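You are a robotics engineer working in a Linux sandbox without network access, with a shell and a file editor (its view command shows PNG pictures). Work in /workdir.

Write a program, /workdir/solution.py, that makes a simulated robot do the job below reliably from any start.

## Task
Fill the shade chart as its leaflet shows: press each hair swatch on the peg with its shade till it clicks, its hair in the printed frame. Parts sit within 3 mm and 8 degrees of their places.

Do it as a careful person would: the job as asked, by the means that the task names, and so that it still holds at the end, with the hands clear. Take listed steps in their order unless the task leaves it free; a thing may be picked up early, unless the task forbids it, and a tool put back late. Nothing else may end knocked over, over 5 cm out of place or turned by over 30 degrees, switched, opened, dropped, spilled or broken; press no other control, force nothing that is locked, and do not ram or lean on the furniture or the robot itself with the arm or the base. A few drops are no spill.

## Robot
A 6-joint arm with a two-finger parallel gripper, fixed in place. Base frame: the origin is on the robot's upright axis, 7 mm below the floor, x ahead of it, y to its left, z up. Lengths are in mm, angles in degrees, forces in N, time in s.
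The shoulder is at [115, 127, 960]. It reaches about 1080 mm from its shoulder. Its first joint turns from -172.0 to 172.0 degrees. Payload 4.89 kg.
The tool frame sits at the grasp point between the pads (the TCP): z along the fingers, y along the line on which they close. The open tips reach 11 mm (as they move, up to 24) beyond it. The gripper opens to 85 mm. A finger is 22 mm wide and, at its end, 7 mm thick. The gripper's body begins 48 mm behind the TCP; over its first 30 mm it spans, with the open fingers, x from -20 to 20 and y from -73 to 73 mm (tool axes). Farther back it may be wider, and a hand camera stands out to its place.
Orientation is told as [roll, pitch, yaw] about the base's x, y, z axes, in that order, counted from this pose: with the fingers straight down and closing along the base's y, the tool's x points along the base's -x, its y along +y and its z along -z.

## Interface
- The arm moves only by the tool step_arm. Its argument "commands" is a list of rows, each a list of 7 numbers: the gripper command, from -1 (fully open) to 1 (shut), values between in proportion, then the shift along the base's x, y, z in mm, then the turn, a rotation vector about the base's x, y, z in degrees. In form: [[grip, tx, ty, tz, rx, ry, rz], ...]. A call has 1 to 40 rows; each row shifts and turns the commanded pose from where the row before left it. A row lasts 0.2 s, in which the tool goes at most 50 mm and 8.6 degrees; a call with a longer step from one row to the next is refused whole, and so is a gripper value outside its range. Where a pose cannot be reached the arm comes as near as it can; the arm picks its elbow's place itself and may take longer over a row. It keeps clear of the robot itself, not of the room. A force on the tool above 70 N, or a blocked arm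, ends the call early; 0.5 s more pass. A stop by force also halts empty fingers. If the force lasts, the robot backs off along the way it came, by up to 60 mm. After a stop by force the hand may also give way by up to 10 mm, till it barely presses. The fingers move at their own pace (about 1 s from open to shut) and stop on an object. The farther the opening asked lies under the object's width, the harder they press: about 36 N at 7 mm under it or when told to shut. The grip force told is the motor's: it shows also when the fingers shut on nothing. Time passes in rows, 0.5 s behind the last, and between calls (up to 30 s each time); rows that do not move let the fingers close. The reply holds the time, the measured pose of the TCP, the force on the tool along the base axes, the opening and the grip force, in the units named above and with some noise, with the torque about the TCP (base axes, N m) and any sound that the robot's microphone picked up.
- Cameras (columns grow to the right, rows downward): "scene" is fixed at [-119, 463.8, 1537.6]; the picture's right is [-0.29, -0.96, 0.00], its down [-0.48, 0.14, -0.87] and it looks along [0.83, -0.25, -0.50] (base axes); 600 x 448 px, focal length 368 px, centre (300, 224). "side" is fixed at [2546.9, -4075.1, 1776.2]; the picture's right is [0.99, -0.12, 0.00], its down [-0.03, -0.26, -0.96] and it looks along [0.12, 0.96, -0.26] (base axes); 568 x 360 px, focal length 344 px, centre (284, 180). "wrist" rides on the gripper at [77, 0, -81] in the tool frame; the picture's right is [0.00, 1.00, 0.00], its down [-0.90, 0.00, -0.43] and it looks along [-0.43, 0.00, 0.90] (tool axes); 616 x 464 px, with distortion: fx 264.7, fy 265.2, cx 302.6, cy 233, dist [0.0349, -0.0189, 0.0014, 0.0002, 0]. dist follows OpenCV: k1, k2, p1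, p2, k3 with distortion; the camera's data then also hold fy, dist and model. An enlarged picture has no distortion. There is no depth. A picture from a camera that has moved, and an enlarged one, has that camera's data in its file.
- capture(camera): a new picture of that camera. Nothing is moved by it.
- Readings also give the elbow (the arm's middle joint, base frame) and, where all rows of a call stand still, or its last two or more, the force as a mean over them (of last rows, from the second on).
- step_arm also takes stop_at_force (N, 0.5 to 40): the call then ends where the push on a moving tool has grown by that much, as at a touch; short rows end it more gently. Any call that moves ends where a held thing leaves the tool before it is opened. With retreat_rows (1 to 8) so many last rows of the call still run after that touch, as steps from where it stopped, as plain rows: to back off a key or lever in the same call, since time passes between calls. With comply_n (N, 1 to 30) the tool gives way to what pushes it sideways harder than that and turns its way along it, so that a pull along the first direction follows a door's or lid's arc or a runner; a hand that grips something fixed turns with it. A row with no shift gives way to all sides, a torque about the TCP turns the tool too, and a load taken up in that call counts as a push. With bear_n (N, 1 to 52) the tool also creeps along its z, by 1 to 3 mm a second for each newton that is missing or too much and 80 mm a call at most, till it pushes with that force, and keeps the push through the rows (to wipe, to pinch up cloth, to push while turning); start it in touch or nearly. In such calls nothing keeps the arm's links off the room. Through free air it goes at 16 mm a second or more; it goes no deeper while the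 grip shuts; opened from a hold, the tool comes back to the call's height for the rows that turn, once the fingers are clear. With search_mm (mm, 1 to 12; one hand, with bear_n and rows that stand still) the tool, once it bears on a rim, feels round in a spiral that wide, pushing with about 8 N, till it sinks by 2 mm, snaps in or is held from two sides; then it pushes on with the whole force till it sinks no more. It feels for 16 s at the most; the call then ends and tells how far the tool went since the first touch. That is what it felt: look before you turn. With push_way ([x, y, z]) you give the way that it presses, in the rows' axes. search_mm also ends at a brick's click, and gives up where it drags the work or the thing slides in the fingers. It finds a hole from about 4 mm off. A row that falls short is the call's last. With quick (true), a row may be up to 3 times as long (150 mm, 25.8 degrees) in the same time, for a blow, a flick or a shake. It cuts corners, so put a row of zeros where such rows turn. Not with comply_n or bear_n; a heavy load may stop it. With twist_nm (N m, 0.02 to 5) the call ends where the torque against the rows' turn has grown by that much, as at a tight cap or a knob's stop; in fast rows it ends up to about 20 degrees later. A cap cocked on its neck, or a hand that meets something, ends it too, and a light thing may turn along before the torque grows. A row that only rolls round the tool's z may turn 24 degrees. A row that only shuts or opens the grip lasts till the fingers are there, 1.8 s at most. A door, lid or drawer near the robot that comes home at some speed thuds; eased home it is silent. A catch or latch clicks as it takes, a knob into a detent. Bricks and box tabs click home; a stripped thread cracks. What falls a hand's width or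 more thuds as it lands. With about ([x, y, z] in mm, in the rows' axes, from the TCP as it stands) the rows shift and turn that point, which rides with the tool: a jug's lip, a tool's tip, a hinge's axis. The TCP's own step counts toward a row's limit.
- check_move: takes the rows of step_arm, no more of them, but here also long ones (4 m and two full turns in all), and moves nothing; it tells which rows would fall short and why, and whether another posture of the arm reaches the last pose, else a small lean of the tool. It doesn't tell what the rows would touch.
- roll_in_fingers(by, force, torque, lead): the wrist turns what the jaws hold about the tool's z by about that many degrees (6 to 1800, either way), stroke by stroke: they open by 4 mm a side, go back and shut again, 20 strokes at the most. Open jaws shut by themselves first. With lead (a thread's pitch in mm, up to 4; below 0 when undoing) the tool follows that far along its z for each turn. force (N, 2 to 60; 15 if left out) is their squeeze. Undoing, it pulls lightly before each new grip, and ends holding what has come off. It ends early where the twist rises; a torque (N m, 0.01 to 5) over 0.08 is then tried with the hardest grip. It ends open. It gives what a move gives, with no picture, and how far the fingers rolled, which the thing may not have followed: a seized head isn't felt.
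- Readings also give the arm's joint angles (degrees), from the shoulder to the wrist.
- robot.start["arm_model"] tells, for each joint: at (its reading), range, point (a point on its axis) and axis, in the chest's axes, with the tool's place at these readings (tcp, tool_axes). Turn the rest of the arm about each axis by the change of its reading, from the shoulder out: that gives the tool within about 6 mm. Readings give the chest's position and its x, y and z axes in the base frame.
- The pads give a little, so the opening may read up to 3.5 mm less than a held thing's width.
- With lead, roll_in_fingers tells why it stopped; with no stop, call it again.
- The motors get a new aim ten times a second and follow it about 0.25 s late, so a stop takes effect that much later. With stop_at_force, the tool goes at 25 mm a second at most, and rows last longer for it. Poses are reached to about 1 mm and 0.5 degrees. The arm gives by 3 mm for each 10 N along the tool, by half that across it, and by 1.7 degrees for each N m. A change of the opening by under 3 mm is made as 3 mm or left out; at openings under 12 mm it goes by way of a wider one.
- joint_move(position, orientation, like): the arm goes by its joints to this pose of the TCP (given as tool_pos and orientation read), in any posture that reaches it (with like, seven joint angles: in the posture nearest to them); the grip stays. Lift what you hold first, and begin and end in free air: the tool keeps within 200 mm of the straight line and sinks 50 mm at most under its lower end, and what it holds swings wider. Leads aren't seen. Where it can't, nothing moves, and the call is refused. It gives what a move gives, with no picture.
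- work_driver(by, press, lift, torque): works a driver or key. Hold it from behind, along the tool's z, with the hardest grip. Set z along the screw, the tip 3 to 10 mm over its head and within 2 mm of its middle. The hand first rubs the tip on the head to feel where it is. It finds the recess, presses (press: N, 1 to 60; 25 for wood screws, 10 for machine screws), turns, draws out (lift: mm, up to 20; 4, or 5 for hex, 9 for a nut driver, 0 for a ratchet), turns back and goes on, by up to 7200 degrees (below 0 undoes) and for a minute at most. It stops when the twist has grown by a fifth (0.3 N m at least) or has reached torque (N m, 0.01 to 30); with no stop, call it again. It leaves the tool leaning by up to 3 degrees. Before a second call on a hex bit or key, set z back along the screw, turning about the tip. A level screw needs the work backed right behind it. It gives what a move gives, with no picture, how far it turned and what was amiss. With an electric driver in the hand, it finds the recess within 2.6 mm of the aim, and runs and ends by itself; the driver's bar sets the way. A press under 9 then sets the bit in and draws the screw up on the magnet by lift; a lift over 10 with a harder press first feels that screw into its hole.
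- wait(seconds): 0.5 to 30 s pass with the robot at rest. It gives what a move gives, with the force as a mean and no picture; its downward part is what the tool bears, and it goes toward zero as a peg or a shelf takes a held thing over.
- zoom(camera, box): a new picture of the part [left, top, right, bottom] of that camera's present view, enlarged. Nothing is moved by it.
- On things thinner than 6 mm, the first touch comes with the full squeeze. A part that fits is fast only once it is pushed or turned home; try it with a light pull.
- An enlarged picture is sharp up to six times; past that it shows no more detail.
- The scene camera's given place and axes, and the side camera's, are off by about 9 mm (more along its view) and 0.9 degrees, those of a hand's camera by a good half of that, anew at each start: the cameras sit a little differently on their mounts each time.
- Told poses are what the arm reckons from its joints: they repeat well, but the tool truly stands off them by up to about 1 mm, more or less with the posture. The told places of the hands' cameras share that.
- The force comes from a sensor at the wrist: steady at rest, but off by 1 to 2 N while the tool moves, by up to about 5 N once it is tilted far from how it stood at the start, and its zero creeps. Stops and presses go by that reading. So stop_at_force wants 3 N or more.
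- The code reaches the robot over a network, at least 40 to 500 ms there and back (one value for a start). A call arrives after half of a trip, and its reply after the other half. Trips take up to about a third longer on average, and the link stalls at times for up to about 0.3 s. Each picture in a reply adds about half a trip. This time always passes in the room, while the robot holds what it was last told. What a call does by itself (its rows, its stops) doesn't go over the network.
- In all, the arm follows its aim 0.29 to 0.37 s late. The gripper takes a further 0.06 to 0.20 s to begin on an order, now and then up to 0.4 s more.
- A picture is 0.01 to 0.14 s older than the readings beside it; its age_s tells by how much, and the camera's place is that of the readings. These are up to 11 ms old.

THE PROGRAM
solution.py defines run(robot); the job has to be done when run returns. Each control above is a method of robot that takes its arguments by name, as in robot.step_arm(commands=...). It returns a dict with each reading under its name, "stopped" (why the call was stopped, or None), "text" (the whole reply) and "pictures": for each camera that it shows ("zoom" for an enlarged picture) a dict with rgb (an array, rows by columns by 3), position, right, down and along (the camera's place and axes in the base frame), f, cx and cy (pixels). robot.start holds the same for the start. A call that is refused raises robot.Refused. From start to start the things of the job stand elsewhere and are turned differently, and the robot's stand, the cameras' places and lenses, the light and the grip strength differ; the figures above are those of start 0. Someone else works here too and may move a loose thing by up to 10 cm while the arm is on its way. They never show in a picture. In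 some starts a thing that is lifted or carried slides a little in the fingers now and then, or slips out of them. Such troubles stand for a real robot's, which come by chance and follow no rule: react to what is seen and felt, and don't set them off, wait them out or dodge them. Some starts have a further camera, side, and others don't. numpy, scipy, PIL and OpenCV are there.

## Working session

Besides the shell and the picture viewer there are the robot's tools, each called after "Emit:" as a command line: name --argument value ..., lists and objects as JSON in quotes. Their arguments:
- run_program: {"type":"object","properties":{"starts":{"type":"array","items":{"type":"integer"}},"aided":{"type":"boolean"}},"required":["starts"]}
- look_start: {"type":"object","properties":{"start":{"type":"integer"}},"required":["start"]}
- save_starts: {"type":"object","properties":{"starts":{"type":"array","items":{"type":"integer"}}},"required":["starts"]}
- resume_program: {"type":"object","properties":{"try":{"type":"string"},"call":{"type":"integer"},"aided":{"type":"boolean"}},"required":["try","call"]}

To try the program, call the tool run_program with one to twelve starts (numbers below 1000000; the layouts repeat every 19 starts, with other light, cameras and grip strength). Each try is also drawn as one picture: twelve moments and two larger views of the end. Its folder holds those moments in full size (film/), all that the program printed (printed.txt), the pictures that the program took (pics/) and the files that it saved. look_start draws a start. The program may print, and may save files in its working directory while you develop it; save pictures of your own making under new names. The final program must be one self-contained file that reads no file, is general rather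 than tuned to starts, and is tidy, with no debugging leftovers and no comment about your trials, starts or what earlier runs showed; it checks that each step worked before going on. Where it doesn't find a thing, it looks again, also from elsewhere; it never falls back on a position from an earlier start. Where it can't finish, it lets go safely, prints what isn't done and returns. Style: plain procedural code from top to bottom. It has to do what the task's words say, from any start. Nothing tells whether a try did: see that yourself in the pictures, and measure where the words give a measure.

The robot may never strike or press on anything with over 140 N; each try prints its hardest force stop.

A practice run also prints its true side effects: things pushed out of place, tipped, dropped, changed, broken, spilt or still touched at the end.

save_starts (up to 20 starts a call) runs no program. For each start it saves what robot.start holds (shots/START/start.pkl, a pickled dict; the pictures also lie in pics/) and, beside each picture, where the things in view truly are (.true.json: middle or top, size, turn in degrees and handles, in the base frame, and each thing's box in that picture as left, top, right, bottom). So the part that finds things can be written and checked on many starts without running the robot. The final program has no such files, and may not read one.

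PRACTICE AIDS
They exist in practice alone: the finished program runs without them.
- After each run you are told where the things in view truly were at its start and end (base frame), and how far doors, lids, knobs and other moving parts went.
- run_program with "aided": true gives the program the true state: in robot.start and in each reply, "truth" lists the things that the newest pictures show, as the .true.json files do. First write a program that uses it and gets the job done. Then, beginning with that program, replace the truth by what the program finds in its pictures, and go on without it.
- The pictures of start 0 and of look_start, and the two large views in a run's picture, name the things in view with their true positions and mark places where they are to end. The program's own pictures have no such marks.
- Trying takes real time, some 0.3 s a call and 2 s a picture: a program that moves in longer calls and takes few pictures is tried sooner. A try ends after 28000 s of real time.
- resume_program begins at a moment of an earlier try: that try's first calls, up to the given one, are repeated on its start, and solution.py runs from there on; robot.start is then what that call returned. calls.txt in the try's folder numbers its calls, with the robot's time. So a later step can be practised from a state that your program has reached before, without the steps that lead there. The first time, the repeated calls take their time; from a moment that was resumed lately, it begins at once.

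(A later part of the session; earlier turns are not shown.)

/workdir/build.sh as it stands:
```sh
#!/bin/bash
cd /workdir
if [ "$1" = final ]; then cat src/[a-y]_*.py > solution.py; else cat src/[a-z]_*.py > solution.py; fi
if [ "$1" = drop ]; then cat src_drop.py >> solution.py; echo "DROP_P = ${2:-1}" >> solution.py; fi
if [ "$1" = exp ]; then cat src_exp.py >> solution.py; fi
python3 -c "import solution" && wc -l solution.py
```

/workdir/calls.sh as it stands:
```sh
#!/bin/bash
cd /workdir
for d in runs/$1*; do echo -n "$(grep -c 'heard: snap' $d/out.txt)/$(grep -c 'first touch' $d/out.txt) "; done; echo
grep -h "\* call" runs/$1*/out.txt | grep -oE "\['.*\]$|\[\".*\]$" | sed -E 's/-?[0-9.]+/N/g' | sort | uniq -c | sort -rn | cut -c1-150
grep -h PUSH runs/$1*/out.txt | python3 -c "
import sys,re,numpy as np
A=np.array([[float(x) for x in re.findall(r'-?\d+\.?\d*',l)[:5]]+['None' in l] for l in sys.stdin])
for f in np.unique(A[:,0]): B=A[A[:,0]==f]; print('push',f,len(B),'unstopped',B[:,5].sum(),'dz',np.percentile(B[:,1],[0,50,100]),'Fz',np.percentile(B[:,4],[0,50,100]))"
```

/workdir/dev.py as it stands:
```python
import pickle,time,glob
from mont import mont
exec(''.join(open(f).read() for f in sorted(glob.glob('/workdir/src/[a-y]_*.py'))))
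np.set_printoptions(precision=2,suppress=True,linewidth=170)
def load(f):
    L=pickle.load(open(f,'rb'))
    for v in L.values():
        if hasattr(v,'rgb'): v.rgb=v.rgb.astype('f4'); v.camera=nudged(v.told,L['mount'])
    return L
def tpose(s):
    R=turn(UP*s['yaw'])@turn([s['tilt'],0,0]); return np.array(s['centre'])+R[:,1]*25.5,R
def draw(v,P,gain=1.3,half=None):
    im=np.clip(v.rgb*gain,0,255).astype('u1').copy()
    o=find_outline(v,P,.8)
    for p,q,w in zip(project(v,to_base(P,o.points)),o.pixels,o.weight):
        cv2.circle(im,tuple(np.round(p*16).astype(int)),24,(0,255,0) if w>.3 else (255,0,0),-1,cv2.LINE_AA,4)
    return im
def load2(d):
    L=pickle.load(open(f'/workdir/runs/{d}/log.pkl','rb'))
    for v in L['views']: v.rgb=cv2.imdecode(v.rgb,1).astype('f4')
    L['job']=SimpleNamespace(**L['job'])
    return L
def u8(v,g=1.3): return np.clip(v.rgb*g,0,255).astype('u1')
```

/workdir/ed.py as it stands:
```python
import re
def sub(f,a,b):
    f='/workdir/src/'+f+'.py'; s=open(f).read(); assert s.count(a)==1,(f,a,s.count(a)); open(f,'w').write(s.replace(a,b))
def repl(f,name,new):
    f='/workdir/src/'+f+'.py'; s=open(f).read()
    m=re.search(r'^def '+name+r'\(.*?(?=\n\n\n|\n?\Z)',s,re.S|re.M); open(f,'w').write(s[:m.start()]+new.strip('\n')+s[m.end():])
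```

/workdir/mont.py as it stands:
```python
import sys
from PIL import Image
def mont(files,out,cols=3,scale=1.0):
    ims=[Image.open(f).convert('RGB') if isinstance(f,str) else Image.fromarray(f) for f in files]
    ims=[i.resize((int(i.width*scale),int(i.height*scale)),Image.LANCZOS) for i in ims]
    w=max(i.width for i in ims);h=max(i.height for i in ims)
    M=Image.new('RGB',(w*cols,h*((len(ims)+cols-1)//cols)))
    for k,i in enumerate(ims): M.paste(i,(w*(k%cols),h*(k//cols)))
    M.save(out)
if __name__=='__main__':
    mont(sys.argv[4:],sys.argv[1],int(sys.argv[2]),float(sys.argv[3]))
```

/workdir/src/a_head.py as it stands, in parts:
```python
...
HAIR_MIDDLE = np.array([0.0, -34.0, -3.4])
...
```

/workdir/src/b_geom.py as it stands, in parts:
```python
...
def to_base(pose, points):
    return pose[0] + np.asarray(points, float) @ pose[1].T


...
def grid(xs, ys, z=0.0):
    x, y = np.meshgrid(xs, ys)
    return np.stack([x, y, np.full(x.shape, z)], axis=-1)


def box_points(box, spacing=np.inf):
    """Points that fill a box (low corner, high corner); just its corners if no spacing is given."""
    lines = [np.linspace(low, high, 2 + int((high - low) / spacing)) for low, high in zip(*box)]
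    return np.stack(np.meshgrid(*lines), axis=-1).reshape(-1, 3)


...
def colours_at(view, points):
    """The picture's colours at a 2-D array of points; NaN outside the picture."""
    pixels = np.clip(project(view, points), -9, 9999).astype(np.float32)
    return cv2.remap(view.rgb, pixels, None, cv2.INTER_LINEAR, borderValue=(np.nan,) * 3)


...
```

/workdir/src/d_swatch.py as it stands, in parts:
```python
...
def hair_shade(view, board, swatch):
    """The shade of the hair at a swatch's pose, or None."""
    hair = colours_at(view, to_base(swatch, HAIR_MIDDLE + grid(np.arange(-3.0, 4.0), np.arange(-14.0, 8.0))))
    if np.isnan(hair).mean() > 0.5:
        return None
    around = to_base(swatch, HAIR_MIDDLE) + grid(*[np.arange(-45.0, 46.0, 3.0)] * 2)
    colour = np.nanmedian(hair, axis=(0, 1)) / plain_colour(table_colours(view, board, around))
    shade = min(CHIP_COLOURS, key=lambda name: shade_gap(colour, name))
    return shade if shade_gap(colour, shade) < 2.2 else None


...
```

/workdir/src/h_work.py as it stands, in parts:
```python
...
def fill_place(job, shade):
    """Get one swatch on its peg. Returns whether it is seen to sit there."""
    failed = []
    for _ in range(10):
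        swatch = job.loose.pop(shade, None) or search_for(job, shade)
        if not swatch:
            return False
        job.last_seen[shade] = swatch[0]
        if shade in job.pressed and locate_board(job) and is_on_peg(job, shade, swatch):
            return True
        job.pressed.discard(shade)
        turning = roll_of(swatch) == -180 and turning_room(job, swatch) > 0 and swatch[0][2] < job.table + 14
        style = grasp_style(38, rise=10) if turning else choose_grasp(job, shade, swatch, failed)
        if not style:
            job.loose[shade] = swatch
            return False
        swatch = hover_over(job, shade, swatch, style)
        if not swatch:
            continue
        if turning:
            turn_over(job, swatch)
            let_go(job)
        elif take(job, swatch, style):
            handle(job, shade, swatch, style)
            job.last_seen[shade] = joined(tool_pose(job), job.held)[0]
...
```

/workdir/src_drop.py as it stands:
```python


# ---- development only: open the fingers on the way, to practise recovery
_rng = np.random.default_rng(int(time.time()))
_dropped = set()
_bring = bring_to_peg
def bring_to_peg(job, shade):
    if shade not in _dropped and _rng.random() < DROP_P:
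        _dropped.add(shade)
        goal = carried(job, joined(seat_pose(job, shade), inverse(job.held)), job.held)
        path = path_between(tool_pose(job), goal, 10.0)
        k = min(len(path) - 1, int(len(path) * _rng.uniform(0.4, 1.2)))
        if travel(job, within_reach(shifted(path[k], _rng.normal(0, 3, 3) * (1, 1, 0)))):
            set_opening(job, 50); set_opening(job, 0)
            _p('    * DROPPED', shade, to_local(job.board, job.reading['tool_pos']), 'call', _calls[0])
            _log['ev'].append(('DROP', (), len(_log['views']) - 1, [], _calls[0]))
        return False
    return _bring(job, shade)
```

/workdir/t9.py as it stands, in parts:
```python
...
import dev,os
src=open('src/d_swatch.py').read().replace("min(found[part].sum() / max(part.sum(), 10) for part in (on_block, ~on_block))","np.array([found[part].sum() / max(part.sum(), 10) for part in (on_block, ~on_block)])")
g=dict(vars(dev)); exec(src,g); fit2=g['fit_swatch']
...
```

```bash
cd /workdir && python3 - <<'E'
from ed import *
sub('d_swatch','''    hair = colours_at(view, to_base(swatch, HAIR_MIDDLE + grid(np.arange(-3.0, 4.0), np.arange(-14.0, 8.0))))
''','''    hair = colours_at(view, to_base(swatch, HAIR_MIDDLE + box_points([(-4, -14, -3), (4, 8, 3)], 0.7)[None]))
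''')
E
awk '/DROPPED 7R/,/fill_place  7R/' runs/021_start51/out.txt | grep -E "\* call|take|inspect" | cut -c1-230 | head -40
cat > t1.py <<'E'
from dev import *
L=load2('021_start51')
mont([u8(L['views'][n]) for n in (103,104,105,108,109,119)],'m_a2.png',3,0.75)
E
python3 t1.py
```

```text
    inspect  7R [159.41 636.57 748.96] 0 -> <[195.7 641.  762.3] y10.7 up[-0.01  0.05  1.  ]> [1.7s]
    * call 278 566.7 [195.8, 641.0, 795.1] [0.2, 0.3, 11.0] [-0.9, 0.5, 0.6] 36.1 0.1 ["stopped in row 7: the force on the tool changed by as much as was asked; the commanded pose now lies on the row's line, as far along as the to
  take  <[195.5 641.  762.3] y11.0 up[-0.01  0.05  1.  ]> {'pitch': 0.0, 'roll': 0.0, 'spin': 0.0, 'rise': 1.5, 'along': 0.0, 'opening': 36.0, 'direct': 1.0} -> False [0.0s]
    inspect  7R [155.69 638.98 748.96] 0 -> <[195.1 643.3 762.2] y13.1 up[-0.02  0.05  1.  ]> [1.7s]
    * call 292 594.3 [194.7, 643.5, 788.8] [0.2, 0.2, 13.2] [-0.2, 1.1, 1.6] 36.1 0.0 ["stopped in row 8: the force on the tool changed by as much as was asked; the commanded pose now lies on the row's line, as far along as the to
  take  <[195.1 643.3 762.2] y13.2 up[-0.02  0.05  1.  ]> {'pitch': 0.0, 'roll': 0.0, 'spin': 0.0, 'rise': 1.5, 'along': 0.0, 'opening': 36.0, 'direct': 1.0} -> False [0.0s]
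    inspect  7R [157.11 643.33 748.96] 0 -> <[195.1 647.3 762. ] y14.0 up[-0.03  0.05  1.  ]> [1.6s]
    * call 306 621.9 [194.7, 648.0, 789.4] [0.0, 0.1, 14.0] [-0.1, 0.5, 2.8] 36.1 0.1 ["stopped in row 8: the force on the tool changed by as much as was asked; the commanded pose now lies on the row's line, as far along as the to
  take  <[195.  647.5 762. ] y14.2 up[-0.03  0.05  1.  ]> {'pitch': 0.0, 'roll': 0.0, 'spin': 0.0, 'rise': 1.5, 'along': 0.0, 'opening': 36.0, 'direct': 1.0} -> False [0.0s]
    inspect  7R [161.11 645.3  748.96] 0 -> <[195.5 647.9 761.9] y12.0 up[-0.01  0.05  1.  ]> [1.6s]
    * call 320 649.5 [185.8, 645.9, 798.5] [0.1, -0.1, 12.2] [-0.4, 0.2, 2.1] 36.1 0.0 ["stopped in row 7: the force on the tool changed by as much as was asked; the commanded pose now lies on the row's line, as far along as the t
  take  <[195.4 647.7 762. ] y12.3 up[-0.01  0.05  1.  ]> {'pitch': 0.0, 'roll': 0.0, 'spin': 0.0, 'rise': 1.5, 'along': -10.0, 'opening': 36.0, 'direct': 0.0} -> False [0.0s]
    inspect  7R [157.54 645.87 748.96] 0 -> <[196.  648.9 762.1] y10.9 up[-0.01  0.05  1.  ]> [1.4s]
    * call 334 677.6 [195.7, 648.9, 788.8] [-0.4, -0.1, 11.4] [-0.4, 1.0, 2.0] 36.1 0.2 ["stopped in row 8: the force on the tool changed by as much as was asked; the commanded pose now lies on the row's line, as far along as the 
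  take  <[195.8 648.9 762.1] y11.1 up[-0.01  0.05  1.  ]> {'pitch': 0.0, 'roll': 0.0, 'spin': 0.0, 'rise': 1.5, 'along': 0.0, 'opening': 36.0, 'direct': 1.0} -> False [0.0s]
    inspect  7R [159.98 648.87 748.96] 0 -> <[197.1 649.4 761.9] y7.7 up[-0.04  0.04  1.  ]> [1.7s]
    * call 348 706.0 [187.2, 648.4, 798.0] [-0.1, 0.0, 8.0] [-1.0, 0.8, 2.2] 36.1 0.1 ["stopped in row 6: the force on the tool changed by as much as was asked; the commanded pose now lies on the row's line, as far along as the to
  take  <[197.1 649.3 761.9] y7.9 up[-0.04  0.04  1.  ]> {'pitch': 0.0, 'roll': 0.0, 'spin': 0.0, 'rise': 1.5, 'along': -10.0, 'opening': 36.0, 'direct': 0.0} -> False [0.0s]
    inspect  7R [163.08 653.37 748.96] 0 -> <[199.3 652.  761.5] y3.1 up[-0.01  0.05  1.  ]> [1.8s]
  take  <[199.4 652.2 761.5] y3.0 up[-0.01  0.05  1.  ]> {'pitch': 0.0, 'roll': 0.0, 'spin': 90.0, 'rise': 10.5, 'along': 0.0, 'opening': 30.0, 'direct': 0.0} -> True [0.0s]
    inspect  7R [ 88.9  577.57 748.96] 0 -> <[123.5 581.  748. ] y4.5 up[-0.01  0.04  1.  ]> [1.8s]
  take  <[123.5 581.1 748. ] y4.8 up[-0.01  0.04  1.  ]> {'pitch': 0.0, 'roll': 0.0, 'spin': 0.0, 'rise': 1.5, 'along': 10.0, 'opening': 36.0, 'direct': 0.0} -> True [0.0s]
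    inspect  7R [ 98.69 560.54 748.96] 0 -> <[115.  592.9 748. ] y64.1 up[-0.    0.03  1.  ]> [1.7s]
  take  <[114.8 592.7 748. ] y64.1 up[-0.    0.03  1.  ]> {'pitch': 0.0, 'roll': 0.0, 'spin': 0.0, 'rise': 1.5, 'along': 10.0, 'opening': 36.0, 'direct': 0.0} -> True [0.0s]
```

View /workdir/m_a2.png

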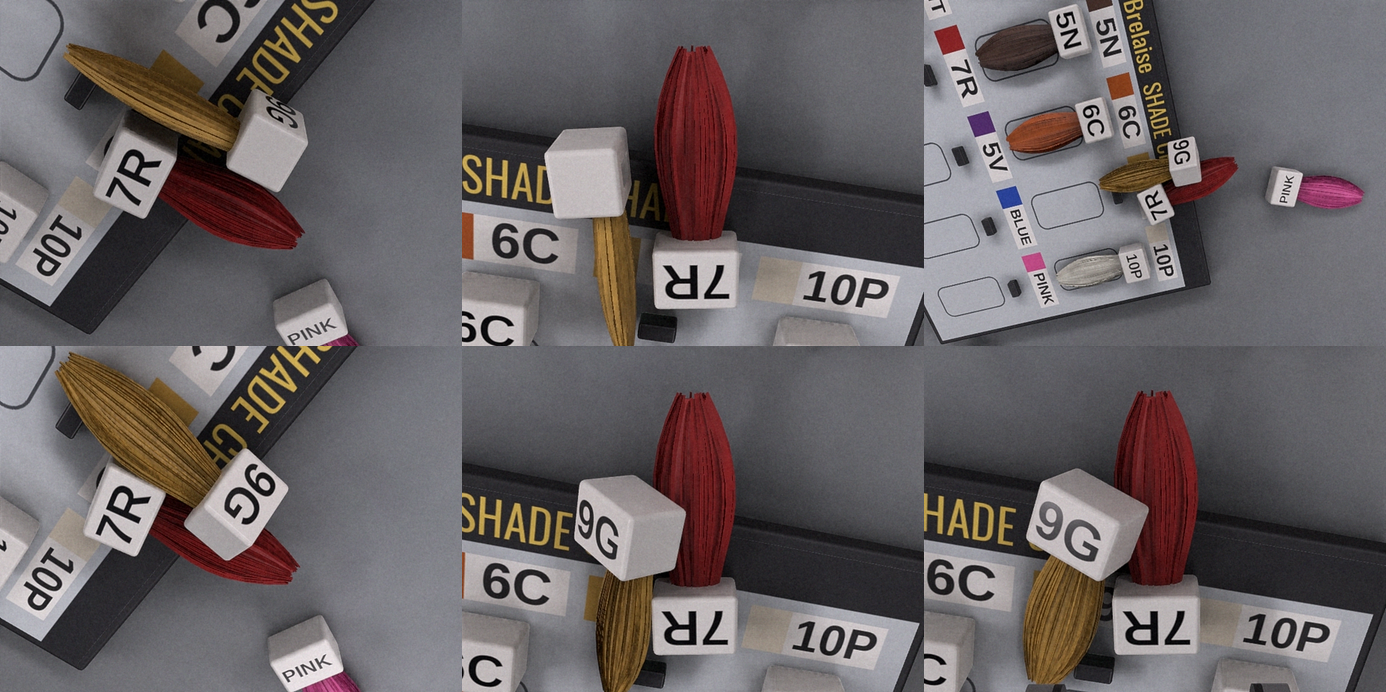

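```bash
cd /workdir && python3 - <<'E'
from ed import *
sub('h_work','''    for _ in range(10):
        swatch = job.loose.pop''','''    for tries_left in range(12, -1, -1):
        swatch = job.loose.pop''')
sub('h_work','''        if not style:
            job.loose''','''        if not (style and tries_left):
            job.loose''')
E
python3 story.py 021 | grep -E "^10P" | cut -c1-600; grep -h "left the tool" runs/021*/out.txt | cut -c1-120; awk '/turn_over/{n++} n==2' runs/021_start50/out.txt | grep -E "\* call|take|inspect|bring|lift" | cut -c1-200 | head -24
```

```text
10P OK G(pi15 ri4.5 D) drop@254 I94(96/96 r-0 d1 h23) G(pi6 ri10.5) rest I98(100/96 r-0 d1 h9) G(pi15 ri4.5 D) ok
10P OK G(pi9 ri4.5 D) drop@206 I68(99/95 r-0 d2 h23) G(ri1.5 D) ok
10P OK G(pi6 ri1.5 D) drop@234 I74(99/93 r-179 d11 h25) G(ri8) rest I78(100/97 r178 d12 h11) turn_over I83(100/95 r1 d2 h9) G(pi6 ri1.5 D) TAKE-FAIL84 I88(100/93 r1 d2 h9) G(pi6 ri1.5 D) BRING_TO_PEG-FAIL89 LIFT-FAIL89 I92(100/75 r-91 d2 h26) G(pi3 ro5 ri14) rest I96(100/99 r-0 d1 h9) G(pi6 sp8 ri1.5 D) ok
10P OK G(ri1.5 D) ok
    * call 186 321.4 [276.2, 850.9, 802.6] [0.4, 0.1, 170.1] [-0.7, -0.4, -0.1] 0.0 23.5 ['stopped in row 8: the held th
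    * call 102 164.1 [132.0, 653.7, 828.5] [0.7, -15.6, 151.0] [0.2, -0.9, 0.1] 0.0 25.6 ['stopped in row 9: the held th
    * call 345 600.2 [390.4, 759.5, 812.7] [-0.7, 0.6, 143.1] [1.1, -0.2, 1.0] 0.0 24.6 ['stopped in row 6: the held thi
    * call 305 558.7 [497.9, 812.7, 816.5] [0.3, -4.2, 82.4] [-0.1, 0.8, -1.0] 0.0 17.1 ['stopped in row 13: the held th
    * call 449 919.9 [536.7, 788.1, 811.5] [19.5, -8.8, -9.0] [-0.3, 0.4, 0.4] 0.0 29.7 ['stopped in row 15: the held th
    inspect  10P [340.21 589.3  754.98] 0 -> <[378.6 590.3 754.4] y0.4 up[-0.01  0.03  1.  ]> [1.7s]
  take  <[378.1 590.3 754.4] y0.4 up[-0.01  0.03  1.  ]> {'pitch': 6.0, 'roll': 0.0, 'spin': 0.0, 'rise': 1.5, 'along': 0.0, 'opening': 36.0, 'direct': 1.0} -> False [0.0s]
    inspect  10P [274.56 568.3  754.98] 0 -> <[311.4 566.2 754.1] y-2.3 up[-0.02  0.03  1.  ]> [1.5s]
  take  <[311.1 566.2 754.1] y-2.3 up[-0.02  0.03  1.  ]> {'pitch': 6.0, 'roll': 0.0, 'spin': 0.0, 'rise': 1.5, 'along': 0.0, 'opening': 36.0, 'direct': 1.0} -> True [0.0s]
  lift  -> True [0.0s]
    * call 305 558.7 [497.9, 812.7, 816.5] [0.3, -4.2, 82.4] [-0.1, 0.8, -1.0] 0.0 17.1 ['stopped in row 13: the held thing left the tool; the commanded pose is now the measured one']
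  bring_to_peg  10P -> False [0.0s]
  lift  -> False [0.0s]
    inspect  10P [473.95 775.81 768.98] 0 -> <[473.9 810.1 770.9] y83.3 up[ 1.    0.03 -0.01]> [1.6s]
  take  <[473.8 810.2 770.9] y83.5 up[ 1.    0.03 -0.01]> {'pitch': 3.0, 'roll': 5.0, 'spin': 0.0, 'rise': 14.0, 'along': 0.0, 'opening': 30.0, 'direct': 0.0} -> True [0.0s]
  lift  -> True [0.0s]
    inspect  10P [318.17 601.4  754.98] 0 -> <[301.  566.7 754.4] y-115.4 up[0.01 0.03 1.  ]> [1.7s]
  take  <[300.8 567.3 754.4] y-115.7 up[0.01 0.03 1.  ]> {'pitch': 6.0, 'roll': 0.0, 'spin': 8.0, 'rise': 1.5, 'along': 0.0, 'opening': 36.0, 'direct': 1.0} -> True [0.0s]
  lift  -> True [0.0s]
  bring_to_peg  10P -> True [0.1s]
    * call 343 643.8 [497.3, 811.1, 792.7] [0.1, -4.7, 82.3] [0.0, 0.7, -0.7] 24.1 37.4 ["stopped in row 6: the force on the tool changed by as much as was asked; the commanded pose now lies on the ro
    * call 344 647.2 [497.3, 810.1, 786.7] [-0.1, -4.3, 82.2] [0.0, 0.5, 0.2] 24.1 38.2 ['the tool went since the first touch: [-0.1, -0.8, -5.9]', 'heard: snap', 'stopped in row 8: it sank and bears 
    * call 345 649.9 [497.3, 810.1, 786.6] [-0.2, -4.4, 82.3] [-0.9, -1.6, 2.8] 24.1 36.8 ["stopped in row 11: the force on the tool changed by as much as was asked; the commanded pose now lies on the
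  take  <[661.4 648.5 754.3] y-139.2 up[0.   0.03 1.  ]> {'pitch': 0.0, 'roll': 0.0, 'spin': 8.0, 'rise': 1.5, 'along': 0.0, 'opening': 36.0, 'direct': 1.0} -> True [0.0s]
  lift  -> True [0.0s]
  bring_to_peg  MINT -> True [0.1s]
    * call 361 682.1 [286.7, 745.9, 788.8] [0.3, 2.0, 82.5] [-0.3, 0.8, 1.9] 24.1 37.6 ["stopped in row 9: the force on the tool changed by as much as was asked; the commanded pose now lies on the row
    * call 362 684.7 [286.3, 745.7, 787.4] [0.0, 2.3, 82.4] [-2.6, -1.2, 2.7] 24.1 37.6 ['heard: snap', "stopped in row 10: the force on the tool changed by as much as was asked; the commanded pose no
  take  <[163.7 772.2 754.3] y-93.6 up[-0.    0.03  1.  ]> {'pitch': 0.0, 'roll': 0.0, 'spin': 0.0, 'rise': 1.5, 'along': 0.0, 'opening': 36.0, 'direct': 1.0} -> True [0.0s]
```

```bash
cd /workdir && python3 - <<'E'
from ed import *
sub('h_work','''        if not swatch:
            return False
        job.last_seen''','''        if not swatch:
            break
        job.last_seen''')
sub('h_work','''            job.loose[shade] = swatch
            return False
''','''            job.loose[shade] = swatch
            break
''')
E
./build.sh drop 0.9
```

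```text
1415 solution.py
```

Emit:
run_program --starts '[40,42,44,46,47,55]'

```text
start 40: the program ran to its end; ended at 1458 s after 791 calls; force stops 1, the hardest at 70 N; side effects: none; picture: runs/022_start40/film.png
truly, at the start (base frame, mm): shade chart board middle [331.0, 675.0, 748.0], turned 2.0 degrees; hair swatch middle [723.0, 647.0, 745.0], turned 179.0 degrees; hair swatch middle [116.0, 807.0, 745.0], turned 27.0 degrees; hair swatch middle [331.0, 491.0, 745.0], turned -72.0 degrees; hair swatch middle [101.0, 520.0, 745.0], turned -128.0 degrees; hair swatch middle [571.0, 649.0, 745.0], turned 85.0 degrees; hair swatch middle [506.0, 500.0, 745.0], turned 56.0 degrees; hair swatch middle [76.0, 673.0, 745.0], turned -95.0 degrees; hair swatch middle [166.0, 606.0, 745.0], turned -4.0 degrees; hair swatch middle [631.0, 567.0, 745.0], turned 68.0 degrees; hair swatch middle [221.0, 478.0, 745.0], turned -19.0 degrees
truly, at the end (base frame, mm): shade chart board middle [331.0, 675.0, 748.0], turned 2.0 degrees; hair swatch middle [230.0, 708.0, 760.0], turned 2.0 degrees; hair swatch middle [279.0, 710.0, 760.0], turned 1.0 degrees; hair swatch middle [329.0, 711.0, 760.0], turned 1.0 degrees; hair swatch middle [380.0, 712.0, 760.0], turned 1.0 degrees; hair swatch middle [430.0, 714.0, 760.0], turned 2.0 degrees; hair swatch middle [232.0, 612.0, 760.0], turned 2.0 degrees; hair swatch middle [282.0, 614.0, 760.0], turned 1.0 degrees; hair swatch middle [332.0, 615.0, 760.0], turned 1.0 degrees; hair swatch middle [382.0, 617.0, 760.0], turned 2.0 degrees; hair swatch middle [432.0, 618.0, 760.0], turned 1.0 degrees; shade chart leaflet middle [395.0, 930.0, 870.0], turned 3.0 degrees
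The chart is filled.

start 42: the program ran to its end; ended at 1004 s after 558 calls; force stops 0; side effects: none; picture: runs/022_start42/film.png
truly, at the start (base frame, mm): shade chart board middle [272.0, 767.0, 752.0], turned -5.0 degrees; hair swatch middle [557.0, 749.0, 750.0], turned -87.0 degrees; hair swatch middle [39.0, 608.0, 750.0], turned -95.0 degrees; hair swatch middle [562.0, 817.0, 750.0], turned -131.0 degrees; hair swatch middle [63.0, 756.0, 750.0], turned -101.0 degrees; hair swatch middle [599.0, 605.0, 750.0], turned -178.0 degrees; hair swatch middle [375.0, 569.0, 750.0], turned -138.0 degrees; hair swatch middle [-30.0, 770.0, 750.0], turned -5.0 degrees; hair swatch middle [-23.0, 962.0, 750.0], turned -173.0 degrees; hair swatch middle [465.0, 807.0, 750.0], turned 147.0 degrees; hair swatch middle [265.0, 590.0, 750.0], turned 118.0 degrees
truly, at the end (base frame, mm): shade chart board middle [271.0, 767.0, 752.0], turned -5.0 degrees; hair swatch middle [175.0, 812.0, 764.0], turned -6.0 degrees; hair swatch middle [225.0, 808.0, 764.0], turned -5.0 degrees; hair swatch middle [275.0, 803.0, 764.0], turned -6.0 degrees; hair swatch middle [324.0, 798.0, 764.0], turned -5.0 degrees; hair swatch middle [375.0, 794.0, 764.0], turned -5.0 degrees; hair swatch middle [167.0, 717.0, 764.0], turned -5.0 degrees; hair swatch middle [216.0, 712.0, 764.0], turned -5.0 degrees; hair swatch middle [266.0, 707.0, 764.0], turned -5.0 degrees; hair swatch middle [316.0, 703.0, 764.0], turned -5.0 degrees; hair swatch middle [366.0, 698.0, 764.0], turned -5.0 degrees; shade chart leaflet middle [256.0, 1016.0, 874.0], turned 2.0 degrees
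The chart is filled.

start 44: the program ran to its end; ended at 795 s after 473 calls; force stops 0; side effects: none; picture: runs/022_start44/film.png
truly, at the start (base frame, mm): shade chart board middle [287.0, 769.0, 754.0], turned 8.0 degrees; hair swatch middle [492.0, 744.0, 752.0], turned -179.0 degrees; hair swatch middle [15.0, 986.0, 752.0], turned -171.0 degrees; hair swatch middle [564.0, 850.0, 752.0], turned 173.0 degrees; hair swatch middle [72.0, 853.0, 752.0], turned 121.0 degrees; hair swatch middle [247.0, 573.0, 752.0], turned -12.0 degrees; hair swatch middle [405.0, 561.0, 752.0], turned -111.0 degrees; hair swatch middle [18.0, 604.0, 752.0], turned 164.0 degrees; hair swatch middle [103.0, 764.0, 752.0], turned -2.0 degrees; hair swatch middle [510.0, 620.0, 752.0], turned 167.0 degrees; hair swatch middle [42.0, 709.0, 752.0], turned 14.0 degrees
truly, at the end (base frame, mm): shade chart board middle [288.0, 769.0, 754.0], turned 8.0 degrees; hair swatch middle [184.0, 792.0, 767.0], turned 8.0 degrees; hair swatch middle [233.0, 799.0, 767.0], turned 8.0 degrees; hair swatch middle [283.0, 805.0, 767.0], turned 7.0 degrees; hair swatch middle [333.0, 812.0, 767.0], turned 7.0 degrees; hair swatch middle [382.0, 819.0, 767.0], turned 7.0 degrees; hair swatch middle [196.0, 697.0, 767.0], turned 8.0 degrees; hair swatch middle [246.0, 704.0, 767.0], turned 7.0 degrees; hair swatch middle [296.0, 710.0, 767.0], turned 8.0 degrees; hair swatch middle [345.0, 717.0, 767.0], turned 7.0 degrees; hair swatch middle [395.0, 723.0, 767.0], turned 8.0 degrees; shade chart leaflet middle [313.0, 1019.0, 876.0], turned -2.0 degrees
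The chart is filled.

start 46: the program ran to its end; ended at 907 s after 531 calls; force stops 0; side effects: none; picture: runs/022_start46/film.png
truly, at the start (base frame, mm): shade chart board middle [337.0, 626.0, 756.0], turned -7.0 degrees; hair swatch middle [533.0, 695.0, 753.0], turned 17.0 degrees; hair swatch middle [651.0, 680.0, 753.0], turned 73.0 degrees; hair swatch middle [661.0, 791.0, 753.0], turned -70.0 degrees; hair swatch middle [309.0, 460.0, 753.0], turned -62.0 degrees; hair swatch middle [552.0, 488.0, 753.0], turned -7.0 degrees
truly, at the end (base frame, mm): shade chart board middle [337.0, 624.0, 756.0], turned -7.0 degrees; hair swatch middle [242.0, 673.0, 768.0], turned -8.0 degrees; hair swatch middle [292.0, 666.0, 768.0], turned -7.0 degrees; hair swatch middle [342.0, 660.0, 768.0], turned -7.0 degrees; hair swatch middle [392.0, 654.0, 768.0], turned -7.0 degrees; hair swatch middle [441.0, 648.0, 768.0], turned -8.0 degrees; hair swatch middle [230.0, 578.0, 768.0], turned -8.0 degrees; hair swatch middle [280.0, 571.0, 768.0], turned -7.0 degrees; hair swatch middle [329.0, 565.0, 768.0], turned -8.0 degrees; hair swatch middle [379.0, 559.0, 768.0], turned -8.0 degrees; hair swatch middle [429.0, 552.0, 768.0], turned -7.0 degrees; shade chart leaflet middle [355.0, 891.0, 877.0], turned -5.0 degrees
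The chart is filled.

start 47: the program ran to its end; ended at 973 s after 527 calls; force stops 0; side effects: none; picture: runs/022_start47/film.png
truly, at the start (base frame, mm): shade chart board middle [298.0, 736.0, 759.0], turned 1.0 degrees; hair swatch middle [512.0, 665.0, 756.0], turned 103.0 degrees; hair swatch middle [43.0, 806.0, 756.0], turned 175.0 degrees; hair swatch middle [559.0, 901.0, 756.0], turned -15.0 degrees; hair swatch middle [209.0, 526.0, 756.0], turned -165.0 degrees; hair swatch middle [537.0, 778.0, 756.0], turned 166.0 degrees; hair swatch middle [590.0, 612.0, 756.0], turned 110.0 degrees; hair swatch middle [298.0, 550.0, 756.0], turned 82.0 degrees; hair swatch middle [96.0, 612.0, 756.0], turned -104.0 degrees; hair swatch middle [502.0, 562.0, 756.0], turned -71.0 degrees; hair swatch middle [135.0, 525.0, 756.0], turned 121.0 degrees
truly, at the end (base frame, mm): shade chart board middle [298.0, 736.0, 759.0], turned 1.0 degrees; hair swatch middle [197.0, 771.0, 771.0], turned 2.0 degrees; hair swatch middle [247.0, 772.0, 771.0], turned 2.0 degrees; hair swatch middle [297.0, 773.0, 771.0], turned 2.0 degrees; hair swatch middle [347.0, 774.0, 771.0], turned 1.0 degrees; hair swatch middle [397.0, 775.0, 771.0], turned 1.0 degrees; hair swatch middle [200.0, 675.0, 771.0], turned 2.0 degrees; hair swatch middle [249.0, 676.0, 771.0], turned 1.0 degrees; hair swatch middle [299.0, 677.0, 771.0], turned 2.0 degrees; hair swatch middle [349.0, 678.0, 771.0], turned 2.0 degrees; hair swatch middle [400.0, 679.0, 771.0], turned 2.0 degrees; shade chart leaflet middle [258.0, 983.0, 880.0], turned 6.0 degrees
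The chart is filled.

start 55: the program ran to its end; ended at 894 s after 526 calls; force stops 0; side effects: none; picture: runs/022_start55/film.png
truly, at the start (base frame, mm): shade chart board middle [707.0, 438.0, 752.0], turned -40.0 degrees; hair swatch middle [914.0, 387.0, 749.0], turned 124.0 degrees; hair swatch middle [463.0, 399.0, 749.0], turned 10.0 degrees; hair swatch middle [864.0, 133.0, 749.0], turned 112.0 degrees; hair swatch middle [599.0, 606.0, 749.0], turned 125.0 degrees; hair swatch middle [602.0, 307.0, 749.0], turned 146.0 degrees; hair swatch middle [1007.0, 344.0, 749.0], turned 85.0 degrees; hair swatch middle [527.0, 323.0, 749.0], turned 17.0 degrees; hair swatch middle [380.0, 453.0, 749.0], turned -91.0 degrees; hair swatch middle [859.0, 268.0, 749.0], turned 170.0 degrees; hair swatch middle [520.0, 628.0, 749.0], turned -45.0 degrees
truly, at the end (base frame, mm): shade chart board middle [708.0, 439.0, 752.0], turned -40.0 degrees; hair swatch middle [654.0, 531.0, 764.0], turned -40.0 degrees; hair swatch middle [693.0, 499.0, 764.0], turned -40.0 degrees; hair swatch middle [731.0, 467.0, 764.0], turned -40.0 degrees; hair swatch middle [769.0, 435.0, 764.0], turned -40.0 degrees; hair swatch middle [808.0, 403.0, 764.0], turned -40.0 degrees; hair swatch middle [593.0, 457.0, 764.0], turned -40.0 degrees; hair swatch middle [631.0, 425.0, 764.0], turned -40.0 degrees; hair swatch middle [669.0, 393.0, 764.0], turned -40.0 degrees; hair swatch middle [708.0, 361.0, 764.0], turned -40.0 degrees; hair swatch middle [746.0, 329.0, 764.0], turned -40.0 degrees; shade chart leaflet middle [855.0, 630.0, 873.0], turned -38.0 degrees
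The chart is filled.
```

```bash
cd /workdir && ./calls.sh 022; for d in runs/022*; do echo $d $(grep -c DROPPED $d/out.txt) $(grep "^fill_place" $d/out.txt | awk '{print $2":"$4}' | tr '\n' ' '); done; python3 story.py 022 2>&1 | grep -E "==|FAIL|NO|.{260}" | cut -c1-900; grep -n -m1 -B12 -A6 "hardest" runs/022_start40/out.txt | cut -c1-260
```

```text
10/1 10/2 10/0 10/2 10/1 10/0 
    238 ['stops so far: N, the hardest at N N']
     76 ["stopped in row N: the force on the tool changed by as much as was asked; the commanded pose now lies on the row's line, as far along as the 
     57 ['heard: snap', "stopped in row N: the force on the tool changed by as much as was asked; the commanded pose now lies on the row's line, as fa
      6 ['the tool went since the first touch: [N, N, N]', 'stopped in row N: it sank and bears again, or is held from two sides; the commanded pose i
      5 ['stops so far: N, the hardest at N N', "stopped in row N: the force on the tool changed by as much as was asked; the commanded pose now lies 
      5 ['stopped in row N: the held thing left the tool; the commanded pose is now the measured one']
      3 ['heard: snap', 'stops so far: N, the hardest at N N', "stopped in row N: the force on the tool changed by as much as was asked; the commanded
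      1 ['stops so far: N, the hardest at N N', 'stopped in row N: the force on the tool passed its limit at N N (the readings are from after the stop
push 9.0 60 unstopped 0.0 dz [-9.9  -8.65 -2.7 ] Fz [0.2 1.4 2.4]
push 28.0 60 unstopped 0.0 dz [-2.4 -1.3 -0.9] Fz [-0.7  2.8  5.4]
runs/022_start40 10 1N:True 5N:True 6C:True 9G:True 10P:True MINT:True 7R:True 5V:False BLUE:True PINK:True 5V:True
runs/022_start42 10 1N:True 5N:True 6C:True 9G:True 10P:True MINT:True 7R:True 5V:True BLUE:True PINK:True
runs/022_start44 8 1N:True 5N:True 6C:True 9G:True 10P:True MINT:True 7R:True 5V:True BLUE:True PINK:True
runs/022_start46 8 1N:True 5N:True 6C:True 9G:True 10P:True MINT:True 7R:True 5V:True BLUE:True PINK:True
runs/022_start47 7 1N:True 5N:True 6C:True 9G:True 10P:True MINT:True 7R:True 5V:True BLUE:True PINK:True
runs/022_start55 10 1N:True 5N:True 6C:True 9G:True 10P:True MINT:True 7R:True 5V:True BLUE:True PINK:True
== runs/022_start40
5V FAILED G(ri1.5 D) TAKE-FAIL113 I117(100/99 r-0 d1 h9) G(ri1.5 D) TAKE-FAIL118 I122(100/96 r-0 d1 h9) G(ri1.5 D) TAKE-FAIL123 I127(99/99 r-0 d1 h8) G(ri1.5 al-10) TAKE-FAIL128 I132(100/98 r-0 d1 h9) G(ri1.5 al10) rest I136(100/96 r0 d2 h9) G(ri1.5 al10) rest I140(100/99 r0 d2 h9) G(ri1.5 al10) rest I144(100/95 r0 d2 h9) G(ri1.5 al10) rest I148(94/100 r0 d2 h9) G(ri1.5 al10) rest I152(100/97 r-0 d2 h9) G(ri1.5 al10) rest I156(100/100 r0 d2 h9) G(ri1.5 al10) rest I160(100/97 r0 d2 h9) G(ri1.5 al10) rest I164(100/100 r0 d2 h9) G(ri1.5 al10)
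== runs/022_start42
5V OK G(pi-15 ri8 D) drop@362 I105(99/96 r-3 d-37 h27) G(ri10.5) rest I109(100/96 r-0 d1 h9) G(ri1.5 D) TAKE-FAIL110 I114(99/98 r-0 d1 h9) G(pi15 ri8 D) ok
BLUE OK G(sp8 ri1.5 D) LIFT-FAIL119 LIFT-FAIL119 I122(100/100 r0 d2 h9) G(ri1.5 D) drop@443 I126(100/93 r1 d2 h22) G(ri8 D) ok
== runs/022_start44
== runs/022_start46
== runs/022_start47
1N OK G(ri1.5 D) TAKE-FAIL32 I37(99/92 r-0 d1 h8) G(ri1.5 D) LIFT-FAIL38 I41(92/96 r-1 d1 h23) G(pi-6 ri8 D) ok
10P OK G(ri1.5 D) LIFT-FAIL75 I78(100/96 r1 d2 h9) G(ri1.5 D) ok
PINK OK G(ri1.5 D) BRING_TO_PEG-FAIL123 LIFT-FAIL123 I126(99/90 r180 d12 h11) turn_over I131(100/97 r1 d2 h9) G(ri1.5 D) drop@470 I135(96/91 r-1 d1 h23) G(ro-5 sp-90 ri10.5) rest I139(100/96 r0 d2 h9) G(ri1.5 D) ok
== runs/022_start55
1N OK G(ri1.5 D) drop@52 I31(98/68 r-90 d1 h26) G(ri10) rest I35(100/92 r-0 d1 h9) G(ri1.5 D) TAKE-FAIL36 I41(100/91 r-0 d1 h9) G(ri1.5 D) ok
611-  note_swatches  ['PINK', 'BLUE'] [167.8  630.14 746.73] 100 -> None [0.2s]
612-    hair_shade view125 <[331.3 674.2 751.5] y91.3 up[0. 0. 1.]> <[167.5 630.1 750.9] y84.0 up[0. 0. 1.]> -> 5V [0.0s]
613-    fit_resting view125 [163.99 596.26 747.49] 84 737.49 (0, 90, -90) -> (<[167.6 630.5 746.8] y85.4 up[-0.    0.03  1.  ]>, 0.95) [0.2s]
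614-      fit_any_pose ['view126', 'view127'] [165.14 596.92 744.8 ] 87.00 -> (<[168.  630.8 746. ] y85.7 up[0.   0.03 1.  ]>, 0.99) [1.5s]
615-      hair_shade view126 <[331.3 674.2 751.5] y91.3 up[0. 0. 1.]> <[168.  630.8 746. ] y85.7 up[0.   0.03 1.  ]> -> 5V [0.0s]
616-      hair_shade view127 <[331.3 674.2 751.5] y91.3 up[0. 0. 1.]> <[168.  630.8 746. ] y85.7 up[0.   0.03 1.  ]> -> 5V [0.0s]
617-    inspect  5V [163.99 596.26 747.49] 0 -> <[168.  630.8 746. ] y85.7 up[0.   0.03 1.  ]> [1.7s]
618-  search_for  5V -> <[168.  630.8 746. ] y85.7 up[0.   0.03 1.  ]> [2.0s]
619-  choose_grasp  5V <[168.  630.8 746. ] y85.7 up[0.   0.03 1.  ]> [(False, 0), (False, 0), (False, 0)] -> {'pitch': 0.0, 'roll': 0.0, 'spin': 0.0, 'rise': 1.5, 'along': -10.0, 'opening': 36.0, 'direct': 0.0} [0.5s]
620-    fit_level view128 <[168.  630.8 746. ] y85.7 up[0.   0.03 1.  ]> -> (<[167.7 630.5 746. ] y85.5 up[0.   0.03 1.  ]>, 1.00) [0.0s]
621-    hair_shade view128 <[331.3 674.2 751.5] y91.3 up[0. 0. 1.]> <[167.7 630.5 746. ] y85.5 up[0.   0.03 1.  ]> -> 5V [0.0s]
622-  hover_over  5V <[168.  630.8 746. ] y85.7 up[0.   0.03 1.  ]> {'pitch': 0.0, 'roll': 0.0, 'spin': 0.0, 'rise': 1.5, 'along': -10.0, 'opening': 36.0, 'direct': 0.0} -> <[167.7 630.5 746. ] y85.5 up[0.   0.03 1.  ]> [0.0s]
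623:    * call 449 825.6 [167.1, 620.4, 767.7] [-0.3, 0.0, 85.5] [-1.1, 0.3, 0.2] 36.0 0.0 ['stops so far: 1, the hardest at 70 N', 'stopped in row 8: the force on the tool passed its limit at 70 N (the readings are from after the stop); the commanded pose is 
624-  take  <[167.7 630.5 746. ] y85.5 up[0.   0.03 1.  ]> {'pitch': 0.0, 'roll': 0.0, 'spin': 0.0, 'rise': 1.5, 'along': -10.0, 'opening': 36.0, 'direct': 0.0} -> False [0.0s]
625-  * call 450 827.0 [167.3, 620.6, 798.3] [-0.3, -0.1, 85.5] [-1.0, -0.1, 0.1] 36.0 0.0 ['stops so far: 1, the hardest at 70 N']
626-  * call 451 828.0 [167.3, 620.6, 833.3] [-0.3, -0.1, 85.5] [-0.9, 0.4, 0.0] 36.0 0.1 ['stops so far: 1, the hardest at 70 N']
627-  * call 452 829.6 [169.1, 641.2, 988.1] [-0.2, 0.0, 80.2] [-0.8, 0.2, 0.0] 36.0 0.0 ['stops so far: 1, the hardest at 70 N']
628-  note_swatches  ['PINK', 'BLUE'] [167.74 630.55 745.98] 100 -> None [0.2s]
629-    * call 454 831.1 [170.0, 642.3, 979.9] [0.3, -0.2, 80.2] [-0.8, 0.1, 0.7] 36.0 0.0 ['stops so far: 1, the hardest at 70 N']
```

```bash
cd /workdir && sed -n 560,626p runs/022_start40/out.txt | grep -E "\* call|take" | cut -c1-330; sed -n 445,452p runs/022_start40/calls.txt | cut -c1-300
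cat > t1.py <<'E'
from dev import *
L=load2('022_start40')
mont([u8(L['views'][n]) for n in (113,114,126,127,128,133)],'m_a3.png',3,0.75)
E
python3 t1.py
```

```text
  take  <[ 85.8 629.7 746.7] y107.0 up[0.01 0.03 1.  ]> {'pitch': 0.0, 'roll': 0.0, 'spin': 0.0, 'rise': 1.5, 'along': 0.0, 'opening': 36.0, 'direct': 1.0} -> True [0.0s]
    * call 398 748.4 [282.4, 639.6, 780.4] [0.0, 1.7, 91.3] [-1.2, 0.3, 1.5] 24.0 35.0 ["stopped in row 9: the force on the tool changed by as much as was asked; the commanded pose now lies on the row's line, as far along as the tool got"]
    * call 399 750.9 [282.2, 639.8, 779.0] [0.0, 1.6, 91.3] [-2.0, -1.2, 5.2] 24.0 34.9 ['heard: snap', "stopped in row 9: the force on the tool changed by as much as was asked; the commanded pose now lies on the row's line, as far along as the tool got"]
    * call 407 760.8 [168.0, 629.9, 768.2] [-0.1, -0.2, 85.6] [-1.0, -0.4, 0.9] 36.0 0.2 ["stopped in row 8: the force on the tool changed by as much as was asked; the commanded pose now lies on the row's line, as far along as the tool got"]
  take  <[168.1 630.3 746.8] y85.5 up[-0.    0.03  1.  ]> {'pitch': 0.0, 'roll': 0.0, 'spin': 0.0, 'rise': 1.5, 'along': 0.0, 'opening': 36.0, 'direct': 1.0} -> False [0.0s]
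    * call 421 782.3 [167.9, 630.7, 768.4] [0.0, 0.0, 85.4] [-1.1, 0.4, 1.0] 36.0 0.0 ["stopped in row 9: the force on the tool changed by as much as was asked; the commanded pose now lies on the row's line, as far along as the tool got"]
  take  <[167.8 630.4 746.3] y85.5 up[0.01 0.03 1.  ]> {'pitch': 0.0, 'roll': 0.0, 'spin': 0.0, 'rise': 1.5, 'along': 0.0, 'opening': 36.0, 'direct': 1.0} -> False [0.0s]
    * call 435 804.0 [168.0, 629.8, 767.8] [-0.3, -0.2, 85.3] [-0.8, -0.4, 1.5] 36.0 0.0 ["stopped in row 9: the force on the tool changed by as much as was asked; the commanded pose now lies on the row's line, as far along as the tool got"]
  take  <[167.8 630.1 746.7] y85.4 up[0.   0.02 1.  ]> {'pitch': 0.0, 'roll': 0.0, 'spin': 0.0, 'rise': 1.5, 'along': 0.0, 'opening': 36.0, 'direct': 1.0} -> False [0.0s]
    * call 449 825.6 [167.1, 620.4, 767.7] [-0.3, 0.0, 85.5] [-1.1, 0.3, 0.2] 36.0 0.0 ['stops so far: 1, the hardest at 70 N', 'stopped in row 8: the force on the tool passed its limit at 70 N (the readings are from after the stop); the commanded pose is now the measured one']
  take  <[167.7 630.5 746. ] y85.5 up[0.   0.03 1.  ]> {'pitch': 0.0, 'roll': 0.0, 'spin': 0.0, 'rise': 1.5, 'along': -10.0, 'opening': 36.0, 'direct': 0.0} -> False [0.0s]
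  * call 450 827.0 [167.3, 620.6, 798.3] [-0.3, -0.1, 85.5] [-1.0, -0.1, 0.1] 36.0 0.0 ['stops so far: 1, the hardest at 70 N']
  * call 451 828.0 [167.3, 620.6, 833.3] [-0.3, -0.1, 85.5] [-0.9, 0.4, 0.0] 36.0 0.1 ['stops so far: 1, the hardest at 70 N']
445 817.1 s zoom
446 821.5 s step_arm
447 821.7 s zoom
448 823.0 s step_arm
449 825.6 s step_arm
450 827.0 s step_arm
451 828.0 s step_arm
452 829.6 s step_arm
```

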